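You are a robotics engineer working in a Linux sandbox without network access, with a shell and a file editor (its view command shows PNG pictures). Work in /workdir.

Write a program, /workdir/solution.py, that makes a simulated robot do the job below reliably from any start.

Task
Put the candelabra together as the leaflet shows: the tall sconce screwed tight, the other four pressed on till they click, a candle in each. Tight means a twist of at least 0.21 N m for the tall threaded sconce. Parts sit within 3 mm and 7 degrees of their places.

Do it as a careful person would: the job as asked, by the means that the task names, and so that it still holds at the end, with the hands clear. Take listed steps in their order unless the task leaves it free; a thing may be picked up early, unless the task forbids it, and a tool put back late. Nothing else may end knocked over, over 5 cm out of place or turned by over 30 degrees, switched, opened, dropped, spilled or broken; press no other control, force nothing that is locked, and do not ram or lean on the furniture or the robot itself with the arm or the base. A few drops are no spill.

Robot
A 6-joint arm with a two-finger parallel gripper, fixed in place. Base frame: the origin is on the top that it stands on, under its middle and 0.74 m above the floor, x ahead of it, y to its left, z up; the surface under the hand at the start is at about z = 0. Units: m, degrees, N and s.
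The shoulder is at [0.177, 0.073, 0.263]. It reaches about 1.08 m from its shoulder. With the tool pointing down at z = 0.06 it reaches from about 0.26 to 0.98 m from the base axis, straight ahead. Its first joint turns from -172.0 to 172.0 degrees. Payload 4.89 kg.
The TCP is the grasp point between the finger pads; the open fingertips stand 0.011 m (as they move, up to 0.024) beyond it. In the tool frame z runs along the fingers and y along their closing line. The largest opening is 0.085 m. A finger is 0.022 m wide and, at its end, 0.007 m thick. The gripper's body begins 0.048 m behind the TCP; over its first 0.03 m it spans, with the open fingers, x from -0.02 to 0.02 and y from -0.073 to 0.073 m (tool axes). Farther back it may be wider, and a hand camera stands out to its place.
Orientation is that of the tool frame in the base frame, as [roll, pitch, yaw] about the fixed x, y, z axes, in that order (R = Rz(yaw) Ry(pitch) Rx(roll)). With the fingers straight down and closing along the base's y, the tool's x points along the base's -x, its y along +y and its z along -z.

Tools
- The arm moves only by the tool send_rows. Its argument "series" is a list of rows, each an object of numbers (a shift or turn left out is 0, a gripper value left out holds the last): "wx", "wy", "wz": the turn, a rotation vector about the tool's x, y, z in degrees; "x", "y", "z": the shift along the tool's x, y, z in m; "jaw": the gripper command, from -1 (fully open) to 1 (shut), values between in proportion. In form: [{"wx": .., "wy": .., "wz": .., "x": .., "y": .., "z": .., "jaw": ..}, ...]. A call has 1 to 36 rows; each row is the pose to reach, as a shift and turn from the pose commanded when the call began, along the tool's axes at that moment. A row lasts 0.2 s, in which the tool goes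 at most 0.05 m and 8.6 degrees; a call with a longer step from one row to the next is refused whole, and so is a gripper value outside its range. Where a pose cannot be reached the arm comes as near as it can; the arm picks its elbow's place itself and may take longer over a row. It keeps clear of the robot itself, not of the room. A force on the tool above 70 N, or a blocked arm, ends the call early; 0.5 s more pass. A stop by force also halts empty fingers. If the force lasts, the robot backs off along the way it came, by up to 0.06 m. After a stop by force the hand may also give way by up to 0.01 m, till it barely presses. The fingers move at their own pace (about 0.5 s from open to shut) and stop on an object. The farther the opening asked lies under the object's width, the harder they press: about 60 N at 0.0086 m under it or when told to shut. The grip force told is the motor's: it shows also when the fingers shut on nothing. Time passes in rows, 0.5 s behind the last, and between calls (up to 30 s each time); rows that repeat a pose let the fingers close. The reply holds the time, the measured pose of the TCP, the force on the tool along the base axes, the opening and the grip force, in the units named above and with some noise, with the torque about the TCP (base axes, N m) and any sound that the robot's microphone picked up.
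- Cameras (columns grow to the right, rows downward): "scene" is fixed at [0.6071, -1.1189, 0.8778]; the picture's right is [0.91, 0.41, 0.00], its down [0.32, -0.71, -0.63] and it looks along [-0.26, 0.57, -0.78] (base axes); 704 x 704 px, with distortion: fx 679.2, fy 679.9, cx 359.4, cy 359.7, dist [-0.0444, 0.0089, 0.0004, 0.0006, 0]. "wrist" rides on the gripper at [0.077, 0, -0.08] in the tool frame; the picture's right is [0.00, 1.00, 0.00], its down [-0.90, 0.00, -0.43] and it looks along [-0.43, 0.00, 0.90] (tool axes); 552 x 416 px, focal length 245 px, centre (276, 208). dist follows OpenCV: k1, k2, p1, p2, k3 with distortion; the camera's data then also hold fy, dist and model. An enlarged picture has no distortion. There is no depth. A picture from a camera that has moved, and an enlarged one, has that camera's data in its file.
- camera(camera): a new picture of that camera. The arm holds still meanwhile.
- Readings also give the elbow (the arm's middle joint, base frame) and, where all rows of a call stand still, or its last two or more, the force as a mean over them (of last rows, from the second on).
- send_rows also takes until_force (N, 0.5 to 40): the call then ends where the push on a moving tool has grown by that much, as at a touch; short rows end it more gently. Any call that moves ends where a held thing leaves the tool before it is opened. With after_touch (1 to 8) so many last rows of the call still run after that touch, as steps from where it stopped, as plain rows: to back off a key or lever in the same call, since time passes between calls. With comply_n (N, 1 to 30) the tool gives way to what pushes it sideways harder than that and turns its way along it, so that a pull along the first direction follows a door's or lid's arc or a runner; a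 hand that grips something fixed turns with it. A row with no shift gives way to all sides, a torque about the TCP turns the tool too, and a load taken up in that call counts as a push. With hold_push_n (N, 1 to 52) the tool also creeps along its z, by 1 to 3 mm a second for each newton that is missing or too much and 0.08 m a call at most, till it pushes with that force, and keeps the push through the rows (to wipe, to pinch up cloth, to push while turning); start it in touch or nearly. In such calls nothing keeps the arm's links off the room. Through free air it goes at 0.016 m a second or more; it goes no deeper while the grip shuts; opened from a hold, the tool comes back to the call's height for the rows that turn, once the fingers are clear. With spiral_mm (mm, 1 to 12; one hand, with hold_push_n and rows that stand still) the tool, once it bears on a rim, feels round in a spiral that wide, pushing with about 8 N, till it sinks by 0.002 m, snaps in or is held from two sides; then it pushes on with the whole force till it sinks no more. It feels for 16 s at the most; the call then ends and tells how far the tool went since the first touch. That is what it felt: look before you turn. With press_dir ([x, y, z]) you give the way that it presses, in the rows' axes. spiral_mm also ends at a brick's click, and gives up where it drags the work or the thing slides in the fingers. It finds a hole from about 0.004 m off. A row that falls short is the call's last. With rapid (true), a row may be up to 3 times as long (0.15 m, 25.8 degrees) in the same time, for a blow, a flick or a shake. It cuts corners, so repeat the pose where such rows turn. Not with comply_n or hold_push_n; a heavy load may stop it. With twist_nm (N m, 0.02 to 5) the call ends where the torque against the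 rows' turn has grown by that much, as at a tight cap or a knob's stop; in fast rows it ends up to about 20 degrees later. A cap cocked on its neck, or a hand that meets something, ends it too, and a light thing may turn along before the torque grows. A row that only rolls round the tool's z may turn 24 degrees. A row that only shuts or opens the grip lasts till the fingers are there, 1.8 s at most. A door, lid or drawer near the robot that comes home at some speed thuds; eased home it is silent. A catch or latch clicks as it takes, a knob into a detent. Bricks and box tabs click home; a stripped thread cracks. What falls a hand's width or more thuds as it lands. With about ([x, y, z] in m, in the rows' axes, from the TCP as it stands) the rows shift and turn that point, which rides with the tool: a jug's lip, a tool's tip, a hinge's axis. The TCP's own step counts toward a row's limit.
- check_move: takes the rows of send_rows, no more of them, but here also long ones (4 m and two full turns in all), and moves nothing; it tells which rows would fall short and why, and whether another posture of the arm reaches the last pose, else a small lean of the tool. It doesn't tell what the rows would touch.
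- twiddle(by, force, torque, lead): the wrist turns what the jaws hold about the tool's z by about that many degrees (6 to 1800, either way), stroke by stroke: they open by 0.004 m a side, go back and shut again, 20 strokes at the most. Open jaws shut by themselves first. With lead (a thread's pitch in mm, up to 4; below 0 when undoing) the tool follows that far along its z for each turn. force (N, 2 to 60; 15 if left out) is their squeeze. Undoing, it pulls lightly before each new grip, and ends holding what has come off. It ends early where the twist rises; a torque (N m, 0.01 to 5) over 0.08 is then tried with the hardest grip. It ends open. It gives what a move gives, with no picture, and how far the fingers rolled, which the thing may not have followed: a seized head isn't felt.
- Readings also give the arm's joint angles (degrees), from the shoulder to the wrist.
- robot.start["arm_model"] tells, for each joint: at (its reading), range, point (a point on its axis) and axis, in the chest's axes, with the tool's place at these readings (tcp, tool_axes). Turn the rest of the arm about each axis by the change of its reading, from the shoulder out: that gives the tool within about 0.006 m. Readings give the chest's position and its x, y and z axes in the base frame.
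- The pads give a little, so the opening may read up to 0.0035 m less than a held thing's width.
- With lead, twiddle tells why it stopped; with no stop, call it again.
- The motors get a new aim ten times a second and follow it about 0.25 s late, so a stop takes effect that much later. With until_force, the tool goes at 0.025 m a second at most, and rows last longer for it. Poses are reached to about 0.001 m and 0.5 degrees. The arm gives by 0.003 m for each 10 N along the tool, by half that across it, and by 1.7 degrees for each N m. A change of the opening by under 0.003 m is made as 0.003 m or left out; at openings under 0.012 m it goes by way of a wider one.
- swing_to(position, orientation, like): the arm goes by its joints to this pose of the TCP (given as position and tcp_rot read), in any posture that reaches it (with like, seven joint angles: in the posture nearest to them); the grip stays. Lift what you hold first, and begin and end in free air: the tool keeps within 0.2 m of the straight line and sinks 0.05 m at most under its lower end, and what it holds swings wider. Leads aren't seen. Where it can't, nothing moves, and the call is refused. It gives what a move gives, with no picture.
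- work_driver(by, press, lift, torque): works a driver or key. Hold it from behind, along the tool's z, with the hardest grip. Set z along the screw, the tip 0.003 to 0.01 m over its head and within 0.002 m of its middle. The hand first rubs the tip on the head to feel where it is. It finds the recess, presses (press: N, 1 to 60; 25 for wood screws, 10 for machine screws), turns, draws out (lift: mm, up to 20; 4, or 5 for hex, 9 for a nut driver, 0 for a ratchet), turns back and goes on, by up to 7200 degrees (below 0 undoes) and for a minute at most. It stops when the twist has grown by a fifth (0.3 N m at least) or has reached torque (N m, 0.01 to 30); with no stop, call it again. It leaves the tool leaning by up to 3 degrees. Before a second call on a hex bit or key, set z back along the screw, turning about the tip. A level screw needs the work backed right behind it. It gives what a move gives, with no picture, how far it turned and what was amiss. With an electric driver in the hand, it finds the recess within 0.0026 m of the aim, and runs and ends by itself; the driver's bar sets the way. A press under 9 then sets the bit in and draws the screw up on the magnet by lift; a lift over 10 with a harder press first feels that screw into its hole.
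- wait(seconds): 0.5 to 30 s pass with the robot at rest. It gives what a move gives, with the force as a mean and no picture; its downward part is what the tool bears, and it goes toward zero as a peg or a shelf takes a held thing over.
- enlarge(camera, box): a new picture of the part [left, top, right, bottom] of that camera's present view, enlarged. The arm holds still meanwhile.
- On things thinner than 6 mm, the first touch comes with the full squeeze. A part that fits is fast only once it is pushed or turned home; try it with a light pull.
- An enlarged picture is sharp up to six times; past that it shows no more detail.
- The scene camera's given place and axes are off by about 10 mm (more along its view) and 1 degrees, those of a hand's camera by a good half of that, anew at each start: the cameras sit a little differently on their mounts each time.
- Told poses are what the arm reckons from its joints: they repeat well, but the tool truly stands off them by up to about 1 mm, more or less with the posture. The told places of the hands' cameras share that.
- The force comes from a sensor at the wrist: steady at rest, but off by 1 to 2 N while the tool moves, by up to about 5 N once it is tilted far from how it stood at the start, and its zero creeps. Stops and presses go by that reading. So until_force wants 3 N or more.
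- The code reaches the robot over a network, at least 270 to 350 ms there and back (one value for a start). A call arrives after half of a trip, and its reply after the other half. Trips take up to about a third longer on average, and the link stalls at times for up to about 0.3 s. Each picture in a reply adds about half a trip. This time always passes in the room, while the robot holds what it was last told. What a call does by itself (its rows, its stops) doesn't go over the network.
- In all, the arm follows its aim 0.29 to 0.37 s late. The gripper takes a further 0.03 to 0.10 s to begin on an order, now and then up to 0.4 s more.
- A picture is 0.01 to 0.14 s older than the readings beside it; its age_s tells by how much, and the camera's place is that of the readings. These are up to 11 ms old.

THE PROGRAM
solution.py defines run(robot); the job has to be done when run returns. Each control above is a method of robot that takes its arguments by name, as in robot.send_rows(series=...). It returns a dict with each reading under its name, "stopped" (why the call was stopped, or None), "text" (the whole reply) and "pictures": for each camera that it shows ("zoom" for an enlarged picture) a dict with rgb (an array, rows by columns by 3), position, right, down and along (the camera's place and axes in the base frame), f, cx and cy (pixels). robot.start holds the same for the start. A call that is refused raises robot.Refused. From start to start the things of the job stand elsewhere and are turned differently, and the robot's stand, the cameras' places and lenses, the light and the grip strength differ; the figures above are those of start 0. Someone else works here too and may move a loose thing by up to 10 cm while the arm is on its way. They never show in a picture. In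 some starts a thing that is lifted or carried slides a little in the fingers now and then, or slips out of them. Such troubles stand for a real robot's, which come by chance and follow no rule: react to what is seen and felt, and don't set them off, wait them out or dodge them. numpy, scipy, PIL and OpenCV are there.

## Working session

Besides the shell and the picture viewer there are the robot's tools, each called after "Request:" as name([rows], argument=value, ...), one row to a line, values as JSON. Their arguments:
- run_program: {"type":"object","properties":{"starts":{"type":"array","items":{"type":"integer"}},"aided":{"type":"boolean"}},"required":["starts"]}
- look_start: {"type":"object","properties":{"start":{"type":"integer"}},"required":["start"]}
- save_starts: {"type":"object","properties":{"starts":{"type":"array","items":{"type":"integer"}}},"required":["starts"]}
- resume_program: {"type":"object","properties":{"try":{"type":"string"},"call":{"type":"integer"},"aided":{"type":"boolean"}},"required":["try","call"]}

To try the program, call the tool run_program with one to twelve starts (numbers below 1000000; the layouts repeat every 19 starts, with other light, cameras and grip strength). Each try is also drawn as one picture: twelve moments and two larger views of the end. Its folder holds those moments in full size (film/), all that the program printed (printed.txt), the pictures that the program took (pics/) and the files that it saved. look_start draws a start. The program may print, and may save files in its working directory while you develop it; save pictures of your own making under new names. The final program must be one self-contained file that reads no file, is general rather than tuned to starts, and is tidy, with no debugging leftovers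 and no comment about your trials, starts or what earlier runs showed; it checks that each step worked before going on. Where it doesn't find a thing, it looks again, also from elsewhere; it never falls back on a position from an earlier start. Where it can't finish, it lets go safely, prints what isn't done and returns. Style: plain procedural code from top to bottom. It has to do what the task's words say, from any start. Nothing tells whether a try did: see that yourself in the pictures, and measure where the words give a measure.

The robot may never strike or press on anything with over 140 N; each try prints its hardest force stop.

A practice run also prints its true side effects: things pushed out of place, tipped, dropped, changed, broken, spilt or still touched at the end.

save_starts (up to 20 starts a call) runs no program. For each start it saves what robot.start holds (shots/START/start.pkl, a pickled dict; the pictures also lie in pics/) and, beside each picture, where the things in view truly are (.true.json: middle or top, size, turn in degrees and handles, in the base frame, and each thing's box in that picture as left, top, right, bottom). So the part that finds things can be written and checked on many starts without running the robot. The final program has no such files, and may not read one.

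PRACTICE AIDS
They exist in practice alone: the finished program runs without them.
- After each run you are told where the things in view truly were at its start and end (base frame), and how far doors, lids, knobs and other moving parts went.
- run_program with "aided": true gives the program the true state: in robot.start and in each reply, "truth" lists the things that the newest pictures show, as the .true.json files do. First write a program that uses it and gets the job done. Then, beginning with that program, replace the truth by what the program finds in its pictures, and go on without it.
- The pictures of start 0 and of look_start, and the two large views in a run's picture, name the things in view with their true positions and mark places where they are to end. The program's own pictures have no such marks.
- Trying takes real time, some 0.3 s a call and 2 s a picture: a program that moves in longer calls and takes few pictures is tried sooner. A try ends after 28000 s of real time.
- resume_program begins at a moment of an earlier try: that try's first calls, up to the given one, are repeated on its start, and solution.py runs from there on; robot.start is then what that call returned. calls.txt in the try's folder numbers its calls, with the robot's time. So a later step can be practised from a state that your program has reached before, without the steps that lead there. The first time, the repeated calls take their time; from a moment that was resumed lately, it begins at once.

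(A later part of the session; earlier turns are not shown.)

```bash
cd /workdir && ls && wc -l src/*.py && cat tmp/mk.sh tmp/final.sh
```

```text
bak
pics
runs
shots
solution.py
src
start0
tmp
  226 src/a_geometry.py
  311 src/b_arm.py
   77 src/c_vision.py
  102 src/d_measure.py
  172 src/e_find.py
  229 src/f_survey.py
  179 src/g_plan.py
  349 src/h_steps.py
  190 src/z_dev.py
 1835 total
cd /workdir; cat src/[a-z]_*.py > tmp/lib.py; cp tmp/lib.py solution.py
if [ -n "$1" ]; then python3 -c "
import sys; print('RESUME =', repr(open(sys.argv[1],'rb').read()))" $1 >> solution.py; fi
cd /workdir; cat src/[a-y]_*.py | grep -v '# dev$' > solution.py
python3 -c "import ast;ast.parse(open('solution.py').read())"; wc solution.py
```

```bash
cd /workdir && cat src/a_geometry.py src/e_find.py
```

```text
"""Put the candelabra together: foot, long arm, bead, short arm, tall sconce, drip sconces, candles.

Parts are found by colour and measured by fitting their shapes to the edges in the wrist camera's
pictures. Every move is checked against a model of what stands on the table. Poses are 4 x 4
matrices in the base frame; a part's z runs up its axis from the middle of its underside.
"""
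from functools import cache

import cv2
import numpy as np
from scipy.spatial.transform import Rotation

MM = 0.001
UP = np.array([0.0, 0.0, 1.0])


class Record:
    """A plain bundle of named values."""

    def __init__(self, **values):
        self.__dict__.update(values)


# ---------------------------------------------------------------- poses

def pose(position=(0, 0, 0), rotvec=(0, 0, 0)):
    """A pose, or a stack of poses, from positions and rotation vectors in radians."""
    position, rotvec = np.broadcast_arrays(np.array(position, float), np.array(rotvec, float))
    T = np.zeros(position.shape[:-1] + (4, 4))
    T[..., :3, :3] = Rotation.from_rotvec(rotvec.copy()).as_matrix()
    T[..., :3, 3] = position
    T[..., 3, 3] = 1
    return T


def shift(x=0.0, y=0.0, z=0.0):
    return pose(np.stack(np.broadcast_arrays(x, y, z), -1))


def turn(axis, degrees):
    return pose(rotvec=np.multiply.outer(np.radians(degrees), np.eye(3)['xyz'.index(axis)]))


def inverse(T):
    return np.linalg.inv(T)


def apply(T, points):
    """Points given in a pose's frame, in the frame that the pose is given in."""
    return np.atleast_2d(points) @ np.swapaxes(T[..., :3, :3], -1, -2) + T[..., None, :3, 3]


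def rotvec_of(T):
    return Rotation.from_matrix(T[..., :3, :3]).as_rotvec()


def norm(vectors):
    return np.linalg.norm(vectors, axis=-1)


def dot(a, b):
    return np.sum(a * b, -1)


def angle_between(a, b):
    return np.degrees(np.arctan2(norm(np.cross(a, b)), dot(a, b)))


def tilt_of(T):
    return angle_between(T[..., :3, 2], UP)


def levelled(T):
    """The pose turned about its own z until its y is level."""
    return T @ turn('z', np.degrees(np.arctan2(-T[2, 1], -T[2, 0])))


def squared(T, frame, keep):
    """The pose set upright in a frame, with its heading and with its offsets along the axes to keep."""
    offset = inverse(frame) @ T
    return frame @ pose(offset[:3, 3] * keep, rotvec_of(offset) * UP)


def grid(*ranges):
    """Every combination of the given values, as one flat array per range."""
    return [values.ravel() for values in np.meshgrid(*ranges, indexing='ij')]


# ---------------------------------------------------------------- shapes (sizes in mm)

def lathe(profile, x=0.0, sides=32):
    """Rings of a turned body; the profile (radius, height) runs up its outside."""
    a = np.arange(sides) * 2 * np.pi / sides
    grow = 2 / (1 + np.cos(np.pi / sides))
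    return MM * np.array([np.c_[x + grow * r * np.cos(a), grow * r * np.sin(a), np.full(sides, z)]
                          for r, z in profile])


def prism(profile, x=0.0, y=0.0):
    """Rings of a square-cornered body; the profile is (half length, half width, height)."""
    return MM * np.array([[[x + a, y + b, z], [x - a, y + b, z], [x - a, y - b, z], [x + a, y - b, z]]
                          for a, b, z in profile])


def cuboid(a, b, low, high, x=0.0, y=0.0):
    return prism([(0, 0, low), (a, b, low), (a, b, high), (0, 0, high)], x, y)


def make_mesh(*bodies):
    """Faces of the bodies, and their edges with the two faces that meet there."""
    quads, ends, faces, flat = [], [], [], []
    for rings in bodies:
        after = np.roll(rings, -1, 1)
        q = np.stack([rings[:-1], after[:-1], after[1:], rings[1:]], 2)
        ids = sum(map(len, quads)) + np.arange(q.shape[0] * q.shape[1]).reshape(q.shape[:2])
        quads.append(q.reshape(-1, 4, 3))
        flat.append(np.full(ids.size, 0.99 if rings.shape[1] == 4 else 0.5))
        for axis, corner in ((0, 1), (1, 3)):
            ends.append(q[:, :, [0, corner]].reshape(-1, 2, 3))
            faces.append(np.c_[ids.ravel(), np.roll(ids, 1, axis).ravel()])
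    quads, ends, faces, flat = map(np.concatenate, (quads, ends, faces, flat))
    normals = np.cross(quads[:, 2] - quads[:, 0], quads[:, 3] - quads[:, 1])
    normals /= norm(normals)[:, None] + 1e-15
    real = norm(ends[:, 0] - ends[:, 1]) > 1e-6
    ends, faces = ends[real], faces[real]
    corners = quads[:, 0]
    middle = (corners.min(0) + corners.max(0)) / 2
    return Record(bodies=bodies, quads=quads, normals=normals, ends=ends, faces=faces, corners=corners, middle=middle,
                  radius=norm(corners - middle).max(), round=bodies[0].shape[1] > 4,
                  bands=[rings[k:k + 2].reshape(-1, 3) for rings in bodies for k in range(len(rings) - 1)],
                  sharp=dot(normals[faces[:, 0]], normals[faces[:, 1]]) < flat[faces[:, 0]])


def rod(radius, low, high, x=0.0, y=0.0):
    """A solid for collision checks: middle, half sizes and the rounding of its upright edges."""
    return MM * np.array([x, y, (low + high) / 2, radius, radius, (high - low) / 2, radius])


def box(a, b, low, high, x=0.0, y=0.0):
    return MM * np.array([x, y, (low + high) / 2, a, b, (high - low) / 2, 0])


def solid_distance(solid, points):
    """Distance from points to a solid; negative inside it."""
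    q = np.abs(points - solid[:3]) - solid[3:6]
    x, y = q[..., 0] + solid[6], q[..., 1] + solid[6]
    side = np.hypot(np.maximum(x, 0), np.maximum(y, 0)) + np.minimum(np.maximum(x, y), 0) - solid[6]
    return np.hypot(np.maximum(side, 0), np.maximum(q[..., 2], 0)) + np.minimum(np.maximum(side, q[..., 2]), 0)


def solid_points(solid, spacing):
    """Points spread over the surface of a solid."""
    points = np.column_stack(grid(*[np.linspace(-1, 1, int(np.ceil(2 * h / spacing)) + 1) for h in solid[3:6]]))
    points = points[np.abs(points).max(1) == 1]
    if solid[6]:
        points[:, :2] *= (np.abs(points[:, :2]).max(1) / (norm(points[:, :2]) + 1e-9))[:, None]
    return solid[:3] + points * solid[3:6]


def cross_arm(name, half, pin, depth, slack):
    """A flat bar with a square hole in its middle and a brass pin near each end.

    Its last holds are for a bar on its side, and for one on an edge and its pins, which a shallow squeeze
    across the corners rolls onto its side.
    """
    bar = prism([(6.35, 6.35, 0), (half, 12, 0), (half, 12, 10), (6.35, 6.35, 10), (6.35, 6.35, 0)])
    pins = [lathe([(0, 10), (2.8, 10), (2.8, 17), (0, 17)], x, 12) for x in (pin, -pin)]
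    holds = [(24, max(0.4 * abs(roll) - 0.4, 0), 10, roll) for roll in (0, 5, -5, 7.5, -7.5, 10, -10)]
    holds += [(10, -7, 17, 90), (10, -7, 17, -90), (25.4, 2, 8, 35), (25.4, 2, 8, -35)]
    return Record(name=name, colour='iron', holds=holds, symmetry=180, rests=(0, 90, 145, 180), depth=depth,
                  slack=slack, pin=pin, mesh=make_mesh(bar, *pins), pins=make_mesh(*pins),
                  solids=[box(half, 12, 0, 10), rod(3, 10, 17, pin), rod(3, 10, 17, -pin)])


POST = Record(mesh=make_mesh(prism([(0, 0, 56), (6, 6, 56), (6, 6, 104), (3.5, 3.5, 108), (0, 0, 108)])))

# For each part: its holds (a width, the heights between which the pads bear, and the roll of the closing
# line; the first hold is for fitting it), the step of the turns about its axis that leave it the same,
# the tilts at which it rests on a flat top (an arm rolls about its length), how deep it goes onto its seat,
# and how far above the seat it may come to bear when it is rightly on.
FOOT = Record(
    name='foot', colour='iron', holds=[(12, 60, 100, 0)], symmetry=90, rests=(0,),
    mesh=make_mesh(lathe([(0, 0), (75, 0), (75, 7.6), (45, 11), (22.5, 16.5), (11.3, 27.5), (16.9, 41.7),
                          (11.6, 49.6), (18, 52.7), (18, 56), (0, 56)], sides=48), *POST.mesh.bodies,
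                   lathe([(0, 108), (4, 108), (4, 119), (3, 120), (0, 120)], sides=16)),
    solids=[rod(75, 0, 10), rod(45, 10, 17), rod(19, 17, 56), box(6, 6, 56, 120)])
LONG_ARM = cross_arm('long arm', half=122, pin=110, depth=64, slack=8)
SHORT_ARM = cross_arm('short arm', half=88, pin=76, depth=22, slack=4)
BEAD = Record(
    name='bead', colour='oak', holds=[(38, 6, 26, 0), (32, 4, 28, 90), (32, 4, 28, -90)], symmetry=15,
    rests=(0, 90), depth=54, slack=8,
    mesh=make_mesh(lathe([(9.9, 0), (13.9, 0), (18.7, 8), (19.4, 16), (18.7, 24), (13.9, 32), (9.9, 32), (9.9, 0)])),
    solids=[rod(19.4, 0, 32)])
TALL_SCONCE = Record(
    name='tall sconce', colour='brass', holds=[(28.8, 14, 42, 0), (42, 9, 33, 90), (42, 9, 33, -90)], symmetry=15,
    rests=(0, 90, 180), depth=12, slack=10,
    mesh=make_mesh(lathe([(0, 12), (5, 12), (5, 0), (12, 0), (12, 4), (14.5, 8.3), (14.5, 42), (11.9, 42),
                          (11.9, 18.5), (0, 18.5)])),
    solids=[rod(14.5, 0, 42)])
DRIP_SCONCE = Record(
    name='drip sconce', colour='brass', holds=[(27.5, 13.5, 33, 0), (46, 3, 22, 0)], symmetry=15,
    rests=(0, 47, 115, 180), depth=7, slack=5,
    mesh=make_mesh(lathe([(0, 0), (11, 0), (11, 6.7), (23.1, 12), (23.1, 13), (13.7, 11), (13.7, 33), (12, 33),
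                          (12, 10), (0, 10)])),
    solids=[rod(11, 0, 7), rod(17, 7, 10), rod(23, 10, 13), rod(13.7, 13, 33)])
CANDLE = Record(
    name='candle', colour='wax', holds=[(20.8, 66, 95, 0), (20.8, 38, 67, 0), (20.8, 8, 37, 0)], symmetry=15,
    rests=(0, 90), depth=21, slack=10,
    mesh=make_mesh(lathe([(0, 0), (9.4, 0), (10.5, 3.6), (10.5, 97.5), (8.1, 105.5), (1.2, 110), (0, 110)])),
    solids=[rod(10.5, 0, 110)])
ARMS = (LONG_ARM, SHORT_ARM)
PARTS = (FOOT, *ARMS, CANDLE, DRIP_SCONCE, TALL_SCONCE, BEAD)

# The felt board with its candle rack (at its +x end) and pegs, the leaflet, and the robot's own stand.
BOARD = Record(
    name='board', colour='felt', rests=(0,), mesh=make_mesh(cuboid(400, 125, 0, 9), cuboid(85, 55, 9, 35, 275, -52.5)),
    solids=[box(400, 125, 0, 9), box(86, 56, 9, 35, 275, -52.5)]
    + [rod(3, 9, 16, x, y) for x, y in ((-285, -10), (-165, -85), (-245, -85), (-325, -85))],
    holes=MM * np.array([(215, -85, 13), (275, -85, 13), (335, -85, 13), (245, -20, 13), (305, -20, 13)]))
LEAFLET = Record(
    name='leaflet', lean=28, mesh=make_mesh(cuboid(210, 0.5, 0, 310)), solids=[box(215, 52, 0, 313, 0, 48)])
STAND = Record(
    name='stand',
    mesh=make_mesh(cuboid(150, 160, 68, 102, 5, -59), lathe([(0, 102), (80, 102), (80, 330), (0, 330)], 60)),
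    solids=[box(150, 160, 66, 103, 5, -59), rod(85, 103, 330, 60), rod(115, 190, 350, 60),
            rod(52, 103, 1200, -92, -175), rod(220, 870, 1200, -92, -175)])


# ---------------------------------------------------------------- finding

FELT = np.array([120.0, 136.0, 153.0])


def colour_masks(job, view):
    """Which pixels show which material, once the picture is balanced on the felt."""
    rgb = view.smooth * job.balance
    red, yellow = np.moveaxis(-np.diff(np.log(rgb + 4)), 2, 0)
    grey = (np.abs(red - 0.045) < 0.1) & (np.abs(yellow - 0.055) < 0.115)
    dark, light = rgb.max(2) < 65, rgb.max(2) > 140
    brass = (red > -0.06) & (yellow > 1.5 * red + 0.22)
    wax = (red > 0.55) & (yellow < red - 0.3)
    timber = ~brass & ~wax & (yellow > 0.2) & (yellow > 0.9 * red)
    felt, oak = (red < -0.055) & (yellow < -0.04), timber & (red > 0.275)
    return {'felt': felt, 'iron': grey & ~light, 'paper': grey & light, 'brass': brass, 'wax': wax, 'oak': oak,
            'bare': felt | timber & ~oak & ~dark}


def cast(eye, points, height):
    """Where the lines from the eye through the points meet a level plane."""
    rays = points - eye
    return eye + rays * (height - eye[2]) / np.minimum(rays[..., 2:], -1e-6)


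def paint(shape, outlines):
    """A mask that is 1 within the convex hull of each outline."""
    canvas = np.zeros(shape, np.uint8)
    for pixels in outlines:
        cv2.fillConvexPoly(canvas, cv2.convexHull(np.int32(8 * np.clip(pixels, -20000, 20000))), 1, cv2.LINE_8, 3)
    return canvas


def silhouette(job, view, thing, skipped=0):
    """The pixels that a thing takes up, leaving out so many of its lowest bands."""
    camera = view.told @ job.mount
    bands = [apply(thing.T, band) for band in thing.kind.mesh.bands[skipped:]]
    return paint(view.rgb.shape[:2], [project(view, camera, band) for band in bands
                                      if ((band - camera[:3, 3]) @ camera[:3, 2] > 0.01).any()])


def covered(job, view, colour, besides=None):
    """The pixels taken up by the hand and the known things, save their bands on which this colour stands out."""
    plain = {} if colour == 'iron' else {FOOT: 14, LONG_ARM: 4, SHORT_ARM: 4}
    plain[BOARD] = 3 if colour in ('oak', 'brass') else 6
    return np.max([silhouette(job, view, thing, plain.get(thing.kind, 0))
                   for thing in [view.hand, *job.things] if thing is not besides], 0)


def top_under(job, points):
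    """The height of the table, the felt or the rack under the points."""
    height = np.zeros(points.shape[:-1])
    for board in things_of(job, BOARD):
        local = (points - board.T[:3, 3]) @ board.T[:3, :3]
        for solid in BOARD.solids[:2]:
            height = np.where((np.abs(local - solid[:3]) < solid[3:6])[..., :2].all(-1), solid[2] + solid[5], height)
    return height


def ledges(job, kind, eye, near):
    """The heights of the candelabra's tops on which a part in this line of sight may have landed."""
    heights, rise = set(), kind.mesh.middle[2]
    for thing in job.things:
        for solid in thing.kind.solids if kind is not FOOT and (thing.parent or thing is job.foot) else ():
            top = thing.T[2, 3] + solid[2] + solid[5]
            spot = apply(inverse(thing.T), cast(eye, near, top + rise) - rise * UP)[0]
            if solid_distance(solid, spot) < kind.mesh.radius:
                heights.add(round(top, 2))
    return sorted(heights)


def rest_poses(kind, tilt, headings):
    """Poses of a kind at rest on a level top, its middle over the origin."""
    T = turn('x' if kind in ARMS else 'y', tilt) @ pose(-kind.mesh.middle)
    return turn('z', headings) @ shift(z=-apply(T, kind.mesh.corners)[:, 2].min()) @ T


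def guesses(job, view, kind, evidence, near):
    """For each way to rest, the pose near a point's line of sight whose outline best takes in the evidence.

    Poses that have a heading come twice, since the outline may be much the same turned end for end.
    """
    camera = view.told @ job.mount
    eye, mesh = camera[:3, 3], kind.mesh
    cell = max(1.2 * MM, mesh.radius / 50)
    half = int(1.5 * mesh.radius / cell) + 4
    wide = half + int(mesh.radius / cell)
    x, y = np.meshgrid(*[np.arange(-wide, wide + 1) * cell] * 2)
    best = []
    for tilt, ledge in zip(*grid(kind.rests, [0, *ledges(job, kind, eye, near)])):
        step = min(15, np.degrees((0.005 if kind in ARMS and tilt == 90 else 0.012) / mesh.radius))
        headings = np.arange(0, 360 if tilt % 180 or kind is BOARD else 1 if mesh.round else 180, step)
        rests = rest_poses(kind, tilt, headings)
        rise = apply(rests[0], mesh.middle)[0, 2]
        centre = cast(eye, near, rise + max(ledge, top_under(job, cast(eye, near, rise))))
        pixels = project(view, camera, centre + np.dstack([x, y, 0 * x])).astype(np.float32)
        chart = cv2.remap(evidence, pixels, None, cv2.INTER_LINEAR)
        found = []
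        for T in pose(centre - rise * UP) @ rests:
            shadows = [(cast(eye, apply(T, band), centre[2]) - centre)[:, :2] / cell + half for band in mesh.bands]
            inside = paint((2 * half + 1,) * 2, shadows)
            around = cv2.dilate(inside, np.ones((7, 7), np.uint8)) - inside
            scores = (cv2.matchTemplate(chart, np.float32(inside / inside.sum()), cv2.TM_CCORR)
                      - cv2.matchTemplate(np.maximum(chart, 0), np.float32(around / around.sum()), cv2.TM_CCORR))
            _, score, _, cells = cv2.minMaxLoc(scores)
            moved = centre + np.r_[(np.array(cells) + half - wide) * cell, 0]
            moved = cast(eye, moved, rise + max(ledge, top_under(job, moved)))
            found.append(Record(kind=kind, T=pose(moved - centre) @ T, score=score))
        scores = np.array([guess.score for guess in found])
        about = np.cos(np.radians(headings - headings[scores.argmax()])) < 0
        best += [found[k] for k in {scores.argmax(), np.where(about, scores, scores - 9).argmax()}]
    return best


def merit(job, views, found, others):
    """How well a fit explains the views; an arm gains for brass where its pins should show, and loses for none."""
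    votes = 0
    for view in views if found.kind in ARMS else ():
        _, pixels, _, share = outline(view, view.told @ job.mount, found.kind.pins, found.T, [found, *others])
        brass = cv2.dilate(np.uint8(colour_masks(job, view)['brass']), np.ones((7, 7)))
        votes += share * np.sum(2.0 * brass[tuple(np.int32(pixels.T[::-1]))] - 1) / max(len(pixels), 1)
    return found.match + 0.3 * votes / len(views)


def identify(job, views, masks, kinds, near, unknown, others, least_match=0.42):
    """The thing of one of these kinds that best explains the views near a point, or None."""
    evidence = np.select([unknown > 0, masks[kinds[0].colour], masks['bare']], [0, 1, -1]).astype(np.float32)
    found = [guess for kind in kinds for guess in guesses(job, views[-1], kind, evidence, near)]
    found, fits = sorted(found, key=lambda guess: -guess.score), []
    for guess in found[:16]:
        if guess.score > max(0.3, found[0].score - 0.2):
            size = max(1, guess.kind.mesh.radius / 0.08)
            doubt = (4 * size, 3, 6, 8) if guess.kind in PARTS else (30, 1, 0.1, 3)
            fits.append(fit(job, guess, views, doubt, size * np.array([3, 1.5, 0.8, 0.5]), others))
            fits[-1].score = guess.score
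    best = max(fits, key=lambda found: merit(job, views, found, others) + found.score, default=None)
    return best if best and best.match > least_match else None


def in_work_area(job, point):
    return norm((point - SHOULDER)[:2]) < 1.25 and all(norm((point - board.T[:3, 3])[:2]) < 0.75
                                                       for board in things_of(job, BOARD))


def discover(job, view, masks, kinds):
    """Add the things of these kinds, all of one colour, that the view shows anew; tell where it only glimpses some."""
    camera, colour = view.told @ job.mount, kinds[0].colour
    per_metre = view.f * -camera[2, 2] / camera[2, 3]
    margin = cv2.getStructuringElement(cv2.MORPH_ELLIPSE, (2 * int(0.003 * per_metre) + 3,) * 2)
    unknown = cv2.dilate(covered(job, view, colour), margin)
    left = np.uint8(masks[colour]) & (1 - unknown)
    blobs, glimpses = cv2.connectedComponents(left)[1], []
    cut = np.isin(blobs, np.r_[blobs[0], blobs[-1], blobs[:, 0], blobs[:, -1]])
    for _ in range(12):
        _, depth, _, seed = cv2.minMaxLoc(cv2.distanceTransform(np.pad(left, 1), cv2.DIST_L2, 3)[1:-1, 1:-1])
        if depth < 0.003 * per_metre:
            break
        near = apply(camera, np.r_[(seed - view.centre) / view.f, 1])[0]
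        found = (in_work_area(job, cast(camera[:3, 3], near, 0))
                 and identify(job, [view], masks, kinds, near, unknown, job.things))
        if found:
            unknown |= cv2.dilate(silhouette(job, view, found), margin)
            whole = not cut[seed[::-1]] or found.kind is BOARD or norm(middle_of(found) - view.target) < 0.07
            if not whole or found.sight < 0.55:
                glimpses.append(middle_of(found))
            elif all(norm(middle_of(thing) - middle_of(found)) > 0.018 for thing in job.things if thing.kind in kinds):
                add_thing(job, found.kind, found.T)
        left &= 1 - unknown
        cv2.circle(left, seed, int(2 * depth + 0.01 * per_metre), 0, -1)
    return glimpses
```

```bash
cd /workdir && cat src/c_vision.py src/d_measure.py src/f_survey.py
```

```text
# ---------------------------------------------------------------- pictures

ANY_TILT = (0, -15, 15, -30, 30, -45, 45)


def hand_kind(width):
    solids = finger_solids(width) + BODY_SOLIDS[:1]
    bodies = [cuboid(a, b, z - c, z + c, x, y) for x, y, z, a, b, c, _ in np.array(solids) / MM]
    return Record(mesh=make_mesh(*bodies), solids=solids)


def make_view(job, picture, target):
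    """A wrist picture of a target, with its camera's told pose and the hand as it stood.

    Of the gap between the told place and the one reckoned from the tool, the share that turns with the
    tool is the camera's own; the share that does not is taken out, so that both agree on the base frame.
    """
    tool = tool_pose(job)
    told = pose(picture['position'], rotvec_of(np.c_[picture['right'], picture['down'], picture['along']]))
    job.told_gaps += list(np.c_[np.eye(3)[:, :2], tool[:3, :3], (told - tool @ CAMERA)[:3, 3]])
    terms = np.array(job.told_gaps)
    told[:2, 3] -= np.linalg.lstsq(terms[:, :5], terms[:, 5], rcond=0.1)[0][:2]
    return Record(rgb=picture['rgb'], told=told, hand=Record(kind=hand_kind(job.reading['width']), T=tool),
                  target=target, f=picture['f'], centre=np.array([picture['cx'], picture['cy']]) - 0.5,
                  smooth=cv2.GaussianBlur(picture['rgb'].astype(np.float32), (0, 0), 0.9))


def project(view, camera, points):
    local = apply(inverse(camera), points)
    return local[..., :2] / np.maximum(local[..., 2:], 0.005) * view.f + view.centre


def photograph(job, target, radius):
    """An enlarged wrist picture of a ball round the target."""
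    lens = job.robot.start['pictures']['wrist']
    height, width = lens['rgb'].shape[:2]
    x, y, z = apply(inverse(tool_pose(job) @ CAMERA @ job.mount), target)[0]
    size = np.clip(lens['f'] * radius * norm([x, y, z]) / z ** 2, height / 12, height / 2)
    half = size * np.array([width / height, 1])
    middle = np.clip([lens['cx'] + lens['f'] * x / z, lens['cy'] + lens['f'] * y / z], half, [width, height] - half)
    reply = job.robot.enlarge(camera='wrist', box=[int(round(edge)) for edge in (*(middle - half), *(middle + half))])
    return make_view(job, reply['pictures']['zoom'], target)


def blocked_sight(job, poses, target, margin):
    """A cost for each tool pose at which a thing or the arm comes near the line from camera to target."""
    others = [thing for thing in obstacles(job)
              if thing.kind in (STAND, LEAFLET) or distance_to([thing], target[None])[0] > 8 * MM]
    line = target + ((poses @ CAMERA)[:, None, :3, 3] - target) * np.linspace(0.1, 0.9, 30)[:, None]
    shoulder = arm_frames(np.nan_to_num(joints_for(poses)))[0]
    upper_arm = apply(shoulder, np.linspace([0, 0.138, 0], [0, 0.138, UPPER_ARM], 8))
    gap = np.minimum(distance_to(others, line), norm(line[:, :, None] - upper_arm[:, None]).min(2) - 0.07)
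    return 150 * np.maximum(0, margin - gap.min(1))


def look_at(job, target, radius, distance=None, unlike=(), tilts=ANY_TILT):
    """Bring the camera to where it sees a ball round the target, from another side than the given views."""
    distance = distance or max(0.19, radius / 0.36)
    off_axis = np.clip(np.radians(30) - np.arctan(radius / distance), np.radians(16), np.radians(20))
    aim = CAMERA[:3, 3] + distance * np.array([-np.sin(off_axis), 0, np.cos(off_axis)])
    yaw, tilt, extra = grid(np.arange(0, 360, 20), tilts, (0, 0.05, 0.12))
    poses = pose(target) @ turn('z', yaw) @ turn('y', 180 + tilt) @ pose(-aim) @ shift(z=-extra)
    eyes, q = (poses @ CAMERA)[:, :3, 3], joints_for(poses)
    cost = effort(job, q, 1) + np.abs(tilt) / 20 + 20 * extra
    for view in unlike:
        cost += np.maximum(0, 32 - angle_between(eyes - target, view.told[:3, 3] - target)) / 4
    cost += blocked_sight(job, poses, target, min(radius, 0.03))
    cost[~in_reach(q)] = np.inf
    order = np.argsort(cost)[:np.isfinite(cost).sum()]
    for batch in np.array_split(order, len(order) // 20 + 1):
        clear = clearance(obstacles(job), poses[batch], job.reading['width'], held_points(job)) > 0.022
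        for k in batch[clear][:3]:
            if travel(job, poses[k]):
                return photograph(job, target, radius)
    return None


# ---------------------------------------------------------------- measuring

def hidden(mesh, eye, points):
    """Which points the mesh hides from the eye, all in the mesh's frame."""
    rays, centre = points - eye, mesh.middle - eye
    near = norm(np.cross(rays, centre)) < mesh.radius * norm(rays)
    if near.any():
        quads = mesh.quads - eye
        offset = dot(quads[:, 0], mesh.normals)
        front, rays = offset < 0, rays[near]
        hit = (rays @ mesh.normals[front].T) * (1 - 0.6 * MM / norm(rays))[:, None] < offset[front]
        for k in range(4):
            hit &= rays @ np.cross(quads[front, k], quads[front, (k + 1) % 4]).T <= 1e-12
        near[near] = hit.any(1)
    return near


def in_picture(view, pixels, border=0):
    return ((pixels > border) & (pixels < np.array(view.rgb.shape[1::-1]) - 1 - border)).all(-1)


def outline(view, camera, mesh, T, blockers):
    """Points on a mesh's edges in sight, their pixels, the edges' directions, and the share in sight."""
    eye = camera[:3, 3]
    local_eye = apply(inverse(T), eye)[0]
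    front = (dot(local_eye - mesh.quads[:, 0], mesh.normals) > 0)[mesh.faces]
    ends = apply(T, mesh.ends[(front[:, 0] != front[:, 1]) | (front[:, 0] & mesh.sharp)])
    steps = np.diff(project(view, camera, ends), axis=1)[:, 0]
    run = np.r_[0, np.cumsum(norm(steps) + 1e-9)]
    at = np.interp(np.arange(0.5, run[-1], max(4, run[-1] / 1000)), run, np.arange(len(run)))
    k = at.astype(int)
    points = ends[k, 0] + (at - k)[:, None] * (ends[k, 1] - ends[k, 0])
    pixels = project(view, camera, points)
    own = ~hidden(mesh, local_eye, apply(inverse(T), points))
    seen = own & in_picture(view, pixels, 4)
    for other in [view.hand, *blockers]:
        into = inverse(other.T)
        seen[seen] = ~hidden(other.kind.mesh, apply(into, eye)[0], apply(into, points[seen]))
    along = steps[k[seen]]
    return points[seen], pixels[seen], along / norm(along)[:, None], seen.sum() / max(own.sum(), 1)


def edges_across(view, pixels, along, reach):
    """Where the picture has edges on lines across an outline, and how distinct they are."""
    across, t = along[:, ::-1] * [1, -1], np.arange(-reach - 2, reach + 3.0)
    profile = 0
    for side in (-2, 0, 2):
        at = ((pixels + side * along)[:, None] + t[:, None] * across[:, None]).astype(np.float32)
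        profile += cv2.remap(view.smooth, at, None, cv2.INTER_LINEAR, borderMode=cv2.BORDER_REPLICATE) / 3
    slope = norm((profile[:, 2:] - profile[:, :-2]) / (profile.mean(1, keepdims=True) + 25))
    left, middle, right = slope[:, :-2], slope[:, 1:-1], slope[:, 2:]
    peak = (middle > left) & (middle >= right)
    offsets = t[2:-2] + peak * 0.5 * (left - right) / np.minimum(left - 2 * middle + right, -1e-9)
    return across, offsets, peak * middle ** 2 / (middle ** 2 + 0.1 ** 2)


def fit(job, thing, views, doubt, scales=(2, 1, 0.5, 0.3), others=None, mount_doubt=1e-9):
    """Fit a thing's pose (and perhaps the camera's mount) to the edges in the views.

    The doubt is the spread of the present pose: sideways and in height (mm), in tilt and in heading
    (degrees). Edges are sought at each of the scales (mm) in turn. The answer holds the new pose, the
    share of its outline that lies on edges, and the share that is in sight.
    """
    others = [other for other in job.things if other is not thing] if others is None else others
    spread = np.repeat([*np.multiply(doubt[:2], MM), *np.radians(doubt[2:]), mount_doubt, 2 * mount_doubt],
                       [2, 1, 2, 1, 3, 3])
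    middle, state = middle_of(thing), np.zeros(12)
    T, mount, match, sight = thing.T, job.mount, [[0.0]], []
    for scale in scales:
        terms, sight = [], []
        for view in views:
            camera = view.told @ mount
            points, pixels, along, share = outline(view, camera, thing.kind.mesh, T, others)
            sight.append(share)
            if len(points) < 8:
                continue
            seen, lever = apply(inverse(camera), points), points - middle - state[:3]
            zoom = view.f / seen[:, 2:]
            reach = int(np.clip(3 * scale * MM * np.median(zoom), 4, 60))
            across, offsets, strength = edges_across(view, pixels, along, reach)
            pull = np.c_[across, -dot(across, seen[:, :2]) / seen[:, 2]] * zoom
            push = pull @ camera[:3, :3].T
            slopes = np.c_[push, np.cross(lever, push), -pull, -np.cross(seen, pull)]
            terms.append((slopes, offsets + (slopes @ state)[:, None], strength, np.maximum(scale * MM * zoom, 0.8)))
        for _ in range(5 if terms else 0):
            normal, wanted, match = np.diag(spread ** -2.0), np.zeros(12), []
            for slopes, offsets, strength, width in terms:
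                odds = strength * np.exp(-0.5 * ((offsets - (slopes @ state)[:, None]) / width) ** 2)
                weight = 0.1 / (odds.sum(1) + 0.15) / width[:, 0] ** 2
                normal += slopes.T @ (slopes * (weight * odds.sum(1))[:, None])
                wanted += slopes.T @ (weight * dot(odds, offsets))
                match.append(odds.max(1))
            state = np.linalg.solve(normal, wanted)
        T = pose(middle + state[:3], state[3:6]) @ pose(-middle) @ thing.T
        mount = job.mount @ pose(state[6:9], state[9:])
    return Record(kind=thing.kind, T=T, mount=mount, match=np.concatenate(match).mean(), sight=np.mean(sight))


def best_of(fits):
    return max(fits, key=lambda found: found.match)


def refresh(job, view):
    """Bring the model up to date with a view: drop the loose parts that are gone and add the new ones."""
    masks = colour_masks(job, view)
    shapes = {thing: silhouette(job, view, thing) for thing in [view.hand, *job.things] if thing.kind is not BOARD}
    layers = np.sum(list(shapes.values()), 0)
    for part in loose_parts(job):
        shown = (shapes[part] > 0) & (layers == 1)
        in_view = in_picture(view, project(view, view.told @ job.mount, middle_of(part)), 15)[0]
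        if in_view and shown.sum() > 0.5 * shapes[part].sum() and (
                masks['bare'][shown].mean() > max(0.5, 2 * masks[part.kind.colour][shown].mean())):
            job.things.remove(part)
    return [glimpse for colour in ('iron', 'wax', 'brass', 'oak')
            for glimpse in discover(job, view, masks, [kind for kind in PARTS if kind.colour == colour])]


def study(job, views):
    """Bring the model up to date with views, and with a further one of each thing that they only glimpse."""
    for glimpse in [glimpse for view in views if view for glimpse in refresh(job, view)]:
        if all(norm(middle_of(part) - glimpse) > part.kind.mesh.radius for part in job.things if part.kind in PARTS):
            view = look_at(job, glimpse, 0.2, 0.5)
            if view:
                refresh(job, view)


def look_around(job, aim):
    study(job, [look_at(job, aim, 0.2, 0.5)])


def close_views(job, target, radius, tilt_choices, distance=None):
    """Views of a target from different sides, one for each choice of the hand's tilts."""
    views = []
    for tilts in tilt_choices:
        view = look_at(job, target, radius, distance, views, tilts)
        views += [view] if view else []
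    return views


def nudged(job, guess, views, others):
    """Fits that begin nearer to the camera than the guess, or farther, and leaning more, or less."""
    middle, level = middle_of(guess), levelled(guess.T @ turn('y', 90 * (guess.kind in ARMS)))[:3, 1]
    ray = (views[-1].told[:3, 3] - middle) / norm(views[-1].told[:3, 3] - middle)
    scales = max(1, guess.kind.mesh.radius / 0.06) * np.array([3, 1.5, 0.8])
    starts = [pose(middle + nearer * ray, tipped * level) @ pose(-middle) @ guess.T
              for nearer, tipped in zip(*grid([-0.006, 0.004, 0.014], np.radians([-15, 0, 15])))]
    return [fit(job, Record(kind=guess.kind, T=T), views, (6, 6, 10, 10), (*scales, 0.5), others) for T in starts]


def locate(job, part, least_match=0.45):
    """Measure a loose part from close by, and tell whether it is there; it may prove to be of another kind."""
    kind, target = part.kind, middle_of(part)
    views = close_views(job, target, kind.mesh.radius + 0.012, [ANY_TILT] * 2)
    if not views:
        return False
    view, others = views[-1], obstacles(job, part)
    found = identify(job, views, colour_masks(job, view), [other for other in PARTS if other.colour == kind.colour],
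                     target, covered(job, view, kind.colour, part), others, 0)
    fits = [fit(job, part, views, (4, 3, 6, 8), (3, 1.5, 0.8, 0.5), others)] + [found] * bool(found)
    for _ in range(3):
        if 0.2 < best_of(fits).match < 0.75:
            fits = [best_of([guess, *nudged(job, guess, views, others)]) for guess in fits]
    best = max(fits, key=lambda found: merit(job, views, found, others))
    note(job, 'locate', best, views, len(fits))  # dev
    if best.match < least_match or best.sight < 0.4:
        return False
    part.kind, part.T, part.match = best.kind, best.T, best.match
    level_bar = part.kind in ARMS and abs(part.T[2, 0]) < 0.02
    if tilt_of(part.T) < (8 if level_bar else 2.5):
        part.T = squared(part.T @ pose(kind.mesh.middle), pose(), 1) @ pose(-kind.mesh.middle)
    corners = apply(part.T, part.kind.mesh.corners)
    gap = (corners[:, 2] - top_under(job, corners)).min()
    if abs(gap) < 4 * MM:
        part.T = shift(z=-gap) @ part.T
        part.T = fit(job, part, views, (2, 0.01, 0.01, 2), (1.5, 0.8, 0.5), others).T
    for double in loose_parts(job):
        if double is not part and distance_to([part], middle_of(double)[None])[0] < 1 * MM:
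            job.things.remove(double)
    note(job, 'rested', Record(kind=part.kind, T=part.T, match=0, sight=0), views[:1], round(gap / MM, 1))  # dev
    return True


def tile_aims(job, along=(-0.33, 0, 0.33), across=(0.03, -0.24)):
    """Points on and beside the board, row by row, from which all of it is seen."""
    rows = [[(x, y, 0) for x in along[::(-1) ** k]] for k, y in enumerate(across)]
    return list(apply(things_of(job, BOARD)[0].T, np.concatenate(rows)))


def find_part(job, kind):
    """A loose part of this kind, freshly measured; where none is known, look about and then farther out."""
    aims, checked = tile_aims(job) + tile_aims(job, (-0.55, -0.18, 0.18, 0.55), (-0.42, -0.1, 0.2)), []
    for _ in range(40):
        while job.lost_at:
            look_around(job, job.lost_at.pop())
        options = [part for part in loose_parts(job) if part.kind.colour == kind.colour and part not in checked]
        if options:
            tries = {part: sum(norm(middle_of(part) - spot) < 0.03 for spot in job.tried_at) for part in options}
            centre = (job.foot.T if job.foot else tool_pose(job))[:3, 3]
            part = min(options, key=lambda part: (part.kind is not kind, tries[part], norm(middle_of(part) - centre)))
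            checked.append(part)
            job.tried_at.append(middle_of(part))
            least_match = max(0.55 - 0.06 * tries[part], 0.42)
            if not (measure_foot(job, part) if part.kind is FOOT else locate(job, part, least_match)):
                forget(job, part)
            elif part.kind is kind:
                return part
        elif aims:
            look_around(job, aims.pop(0))
    raise RuntimeError(f'no {kind.name} was found')


def measure_foot(job, foot):
    """Measure the foot from all round and, while it is bare, with it the way the camera sits on the hand."""
    arms = [thing for thing in job.things if thing.parent is foot and thing.kind in ARMS]
    views = close_views(job, apply(foot.T, 0.04 * UP)[0], 0.095, [(0,)] * 4 + [(-25, 25)] * (0 if arms else 4), 0.25)
    for scales in ((5, 3, 2, 1.2, 0.7), (0.7, 0.5, 0.3)):
        found = fit(job, foot, views, (10, 10, 5, 0.01), scales, mount_doubt=1e-9 if arms else 0.005)
        if len(views) < 3 or found.match < 0.4:
            return False
        job.mount, foot.match = found.mount, found.match
        set_pose(job, foot, found.T)
        square = arms[0] if arms else Record(kind=POST, T=foot.T)
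        turned = [Record(kind=square.kind, T=square.T @ turn('z', heading)) for heading in np.arange(-45, 45, 7.5)]
        best = best_of(fit(job, guess, views, (0.3, 0.3, 0.1, 8), others=[]) for guess in turned)
        set_pose(job, foot, foot.T @ turn('z', np.degrees(rotvec_of(inverse(square.T) @ best.T)[2])))
    for arm in arms:
        set_pose(job, arm, fit(job, arm, views, (0.3, 0.1, 0.1, 4), (4, 2, 1, 0.5, 0.3)).T)
    if tilt_of(foot.T) < 1.5:
        set_pose(job, foot, squared(foot.T @ shift(z=0.06), pose(), 1) @ shift(z=-0.06))
    note(job, 'foot', Record(kind=FOOT, T=foot.T, match=found.match, sight=best.match), views, job.mount[:3, 3] / MM)  # dev
    return True


def follow_foot(job):
    """Measure the foot again, after finding it anew if it has been moved."""
    foot = job.foot
    for _ in range(3):
        view = look_at(job, middle_of(foot), 0.2, 0.5)
        found = view and identify(job, [view], colour_masks(job, view), [FOOT], middle_of(foot),
                                  silhouette(job, view, view.hand), [])
        if found:
            set_pose(job, foot, pose(middle_of(found) - middle_of(foot)) @ foot.T)
        if measure_foot(job, foot):
            return
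    raise RuntimeError('the foot is not where it was')


# ---------------------------------------------------------------- the first look round

CELL, CHART_REACH = 0.01, 1.2
CHART = np.dstack([*np.meshgrid(*[np.arange(-CHART_REACH, CHART_REACH, CELL)] * 2), np.zeros((240, 240))])


def board_aims(job):
    """Where to look for the board: where the scene camera shows the most felt, then all round."""
    scene = job.robot.start['pictures']['scene']
    felt = colour_masks(job, Record(smooth=cv2.GaussianBlur(scene['rgb'].astype(np.float32), (0, 0), 2)))['felt']
    count, _, stats, middles = cv2.connectedComponentsWithStats(np.uint8(felt))
    aims = list(apply(turn('z', np.array([0, -50, 50, -100, 100])), np.array([0.55, 0, 0]))[:, 0])
    if count > 1:
        x, y = (middles[1 + stats[1:, cv2.CC_STAT_AREA].argmax()] - [scene['cx'], scene['cy']]) / scene['f']
        ahead = scene['position'] + x * scene['right'] + y * scene['down'] + scene['along']
        aims.insert(0, cast(scene['position'], ahead, 0))
    return aims


def mask_at(job, view, mask, points):
    """A mask's values where the points appear, and whether they are in the picture and clear of the hand."""
    pixels = project(view, view.told @ job.mount, points)
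    x, y = np.moveaxis(np.clip(np.rint(pixels), 0, np.array(mask.shape[::-1]) - 1).astype(int), -1, 0)
    return mask[y, x], in_picture(view, pixels) & (silhouette(job, view, view.hand)[y, x] == 0)


def leaflet_pose(job, board, views):
    """The place behind the board at which the leaflet's panel best covers the paper in the views."""
    x, y, heading = grid(np.arange(-0.25, 0.251, 0.01), np.arange(0.1, 0.301, 0.01), np.arange(-15, 16, 3))
    poses = board.T @ shift(x, y) @ turn('z', heading) @ turn('x', -LEAFLET.lean)
    across, up = grid([-1.05, -0.95, -0.5, 0, 0.5, 0.95, 1.05], [-0.04, 0.04, 0.3, 0.5, 0.7, 0.96, 1.04])
    points = apply(poses, np.c_[across, 0 * up, up] * LEAFLET.mesh.corners.max(0))
    inside, score = (np.abs(across) < 1) & (np.abs(up - 0.5) < 0.5), 0
    for view in views:
        paper = cv2.morphologyEx(np.uint8(colour_masks(job, view)['paper']), cv2.MORPH_CLOSE, np.ones((9, 9)))
        paper, seen = mask_at(job, view, cv2.blur(np.float32(paper), (5, 5)), points)
        score += (seen * (paper - 0.3)) @ np.where(inside, 1, -1)
    return fit(job, Record(kind=LEAFLET, T=poses[score.argmax()]), views, (10, 0.5, 0.2, 2), (8, 4, 2, 1), []).T


def chart_table(job, board, views):
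    """For each cell of the chart, how far it is to where the table is not seen to go on."""
    votes = 0
    for view in views:
        masks = colour_masks(job, view)
        parts = np.max([silhouette(job, view, thing) for thing in [board, *loose_parts(job)]], 0)
        top, seen = mask_at(job, view, masks['bare'] | masks['oak'] | (cv2.dilate(parts, np.ones((7, 7))) > 0), CHART)
        votes += seen * np.where(top, 1.0, -0.5)
    table = cv2.morphologyEx(np.uint8(votes > 0), cv2.MORPH_CLOSE, np.ones((5, 5)))
    return CELL * cv2.distanceTransform(table & (beyond_felt(board, CHART) < 0.26), cv2.DIST_L2, 5)


def beyond_felt(board, points):
    """How far points lie outside the felt's outline; negative inside."""
    return (np.abs((points - board.T[:3, 3]) @ board.T[:3, :2]) - BOARD.solids[0][3:5]).max(-1)


def survey(job):
    """Find the board, the leaflet and the parts from above, and chart the table."""
    job.things, start = [Record(kind=STAND, T=pose(), parent=None)], tool_pose(job)
    follow(job, straight_leg(start, drawn_in(shift(z=max(0.42 - start[2, 3], 0)) @ start)))
    for aim in board_aims(job):
        overview = look_at(job, aim, 0.6, 0.75)
        if overview:
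            discover(job, overview, colour_masks(job, overview), [BOARD])
        if things_of(job, BOARD):
            break
    else:
        raise RuntimeError('the felt board was not found')
    board = things_of(job, BOARD)[0]
    felt = colour_masks(job, overview)['felt'] & (silhouette(job, overview, board) > 0)
    job.balance = FELT / np.median(overview.smooth[felt], 0)
    leaflet = add_thing(job, LEAFLET, leaflet_pose(job, board, [overview]))
    tiles = [view for view in (look_at(job, aim, 0.2, 0.5) for aim in tile_aims(job)) if view]
    found = fit(job, board, [overview, *tiles], (30, 0.3, 0.05, 3), (15, 10, 6, 3, 2, 1), mount_doubt=0.008)
    board.T, job.mount = found.T, found.mount
    leaflet.T = leaflet_pose(job, board, [overview, *tiles])
    for hole in BOARD.holes:
        add_thing(job, CANDLE, board.T @ pose(hole))
    study(job, tiles)
    job.table_room = chart_table(job, board, [overview, *tiles])
    note(job, 'survey', found, [overview, *tiles], [(t.kind.name, (middle_of(t) / MM).round().tolist(), round(tilt_of(t.T))) for t in job.things])  # dev
```

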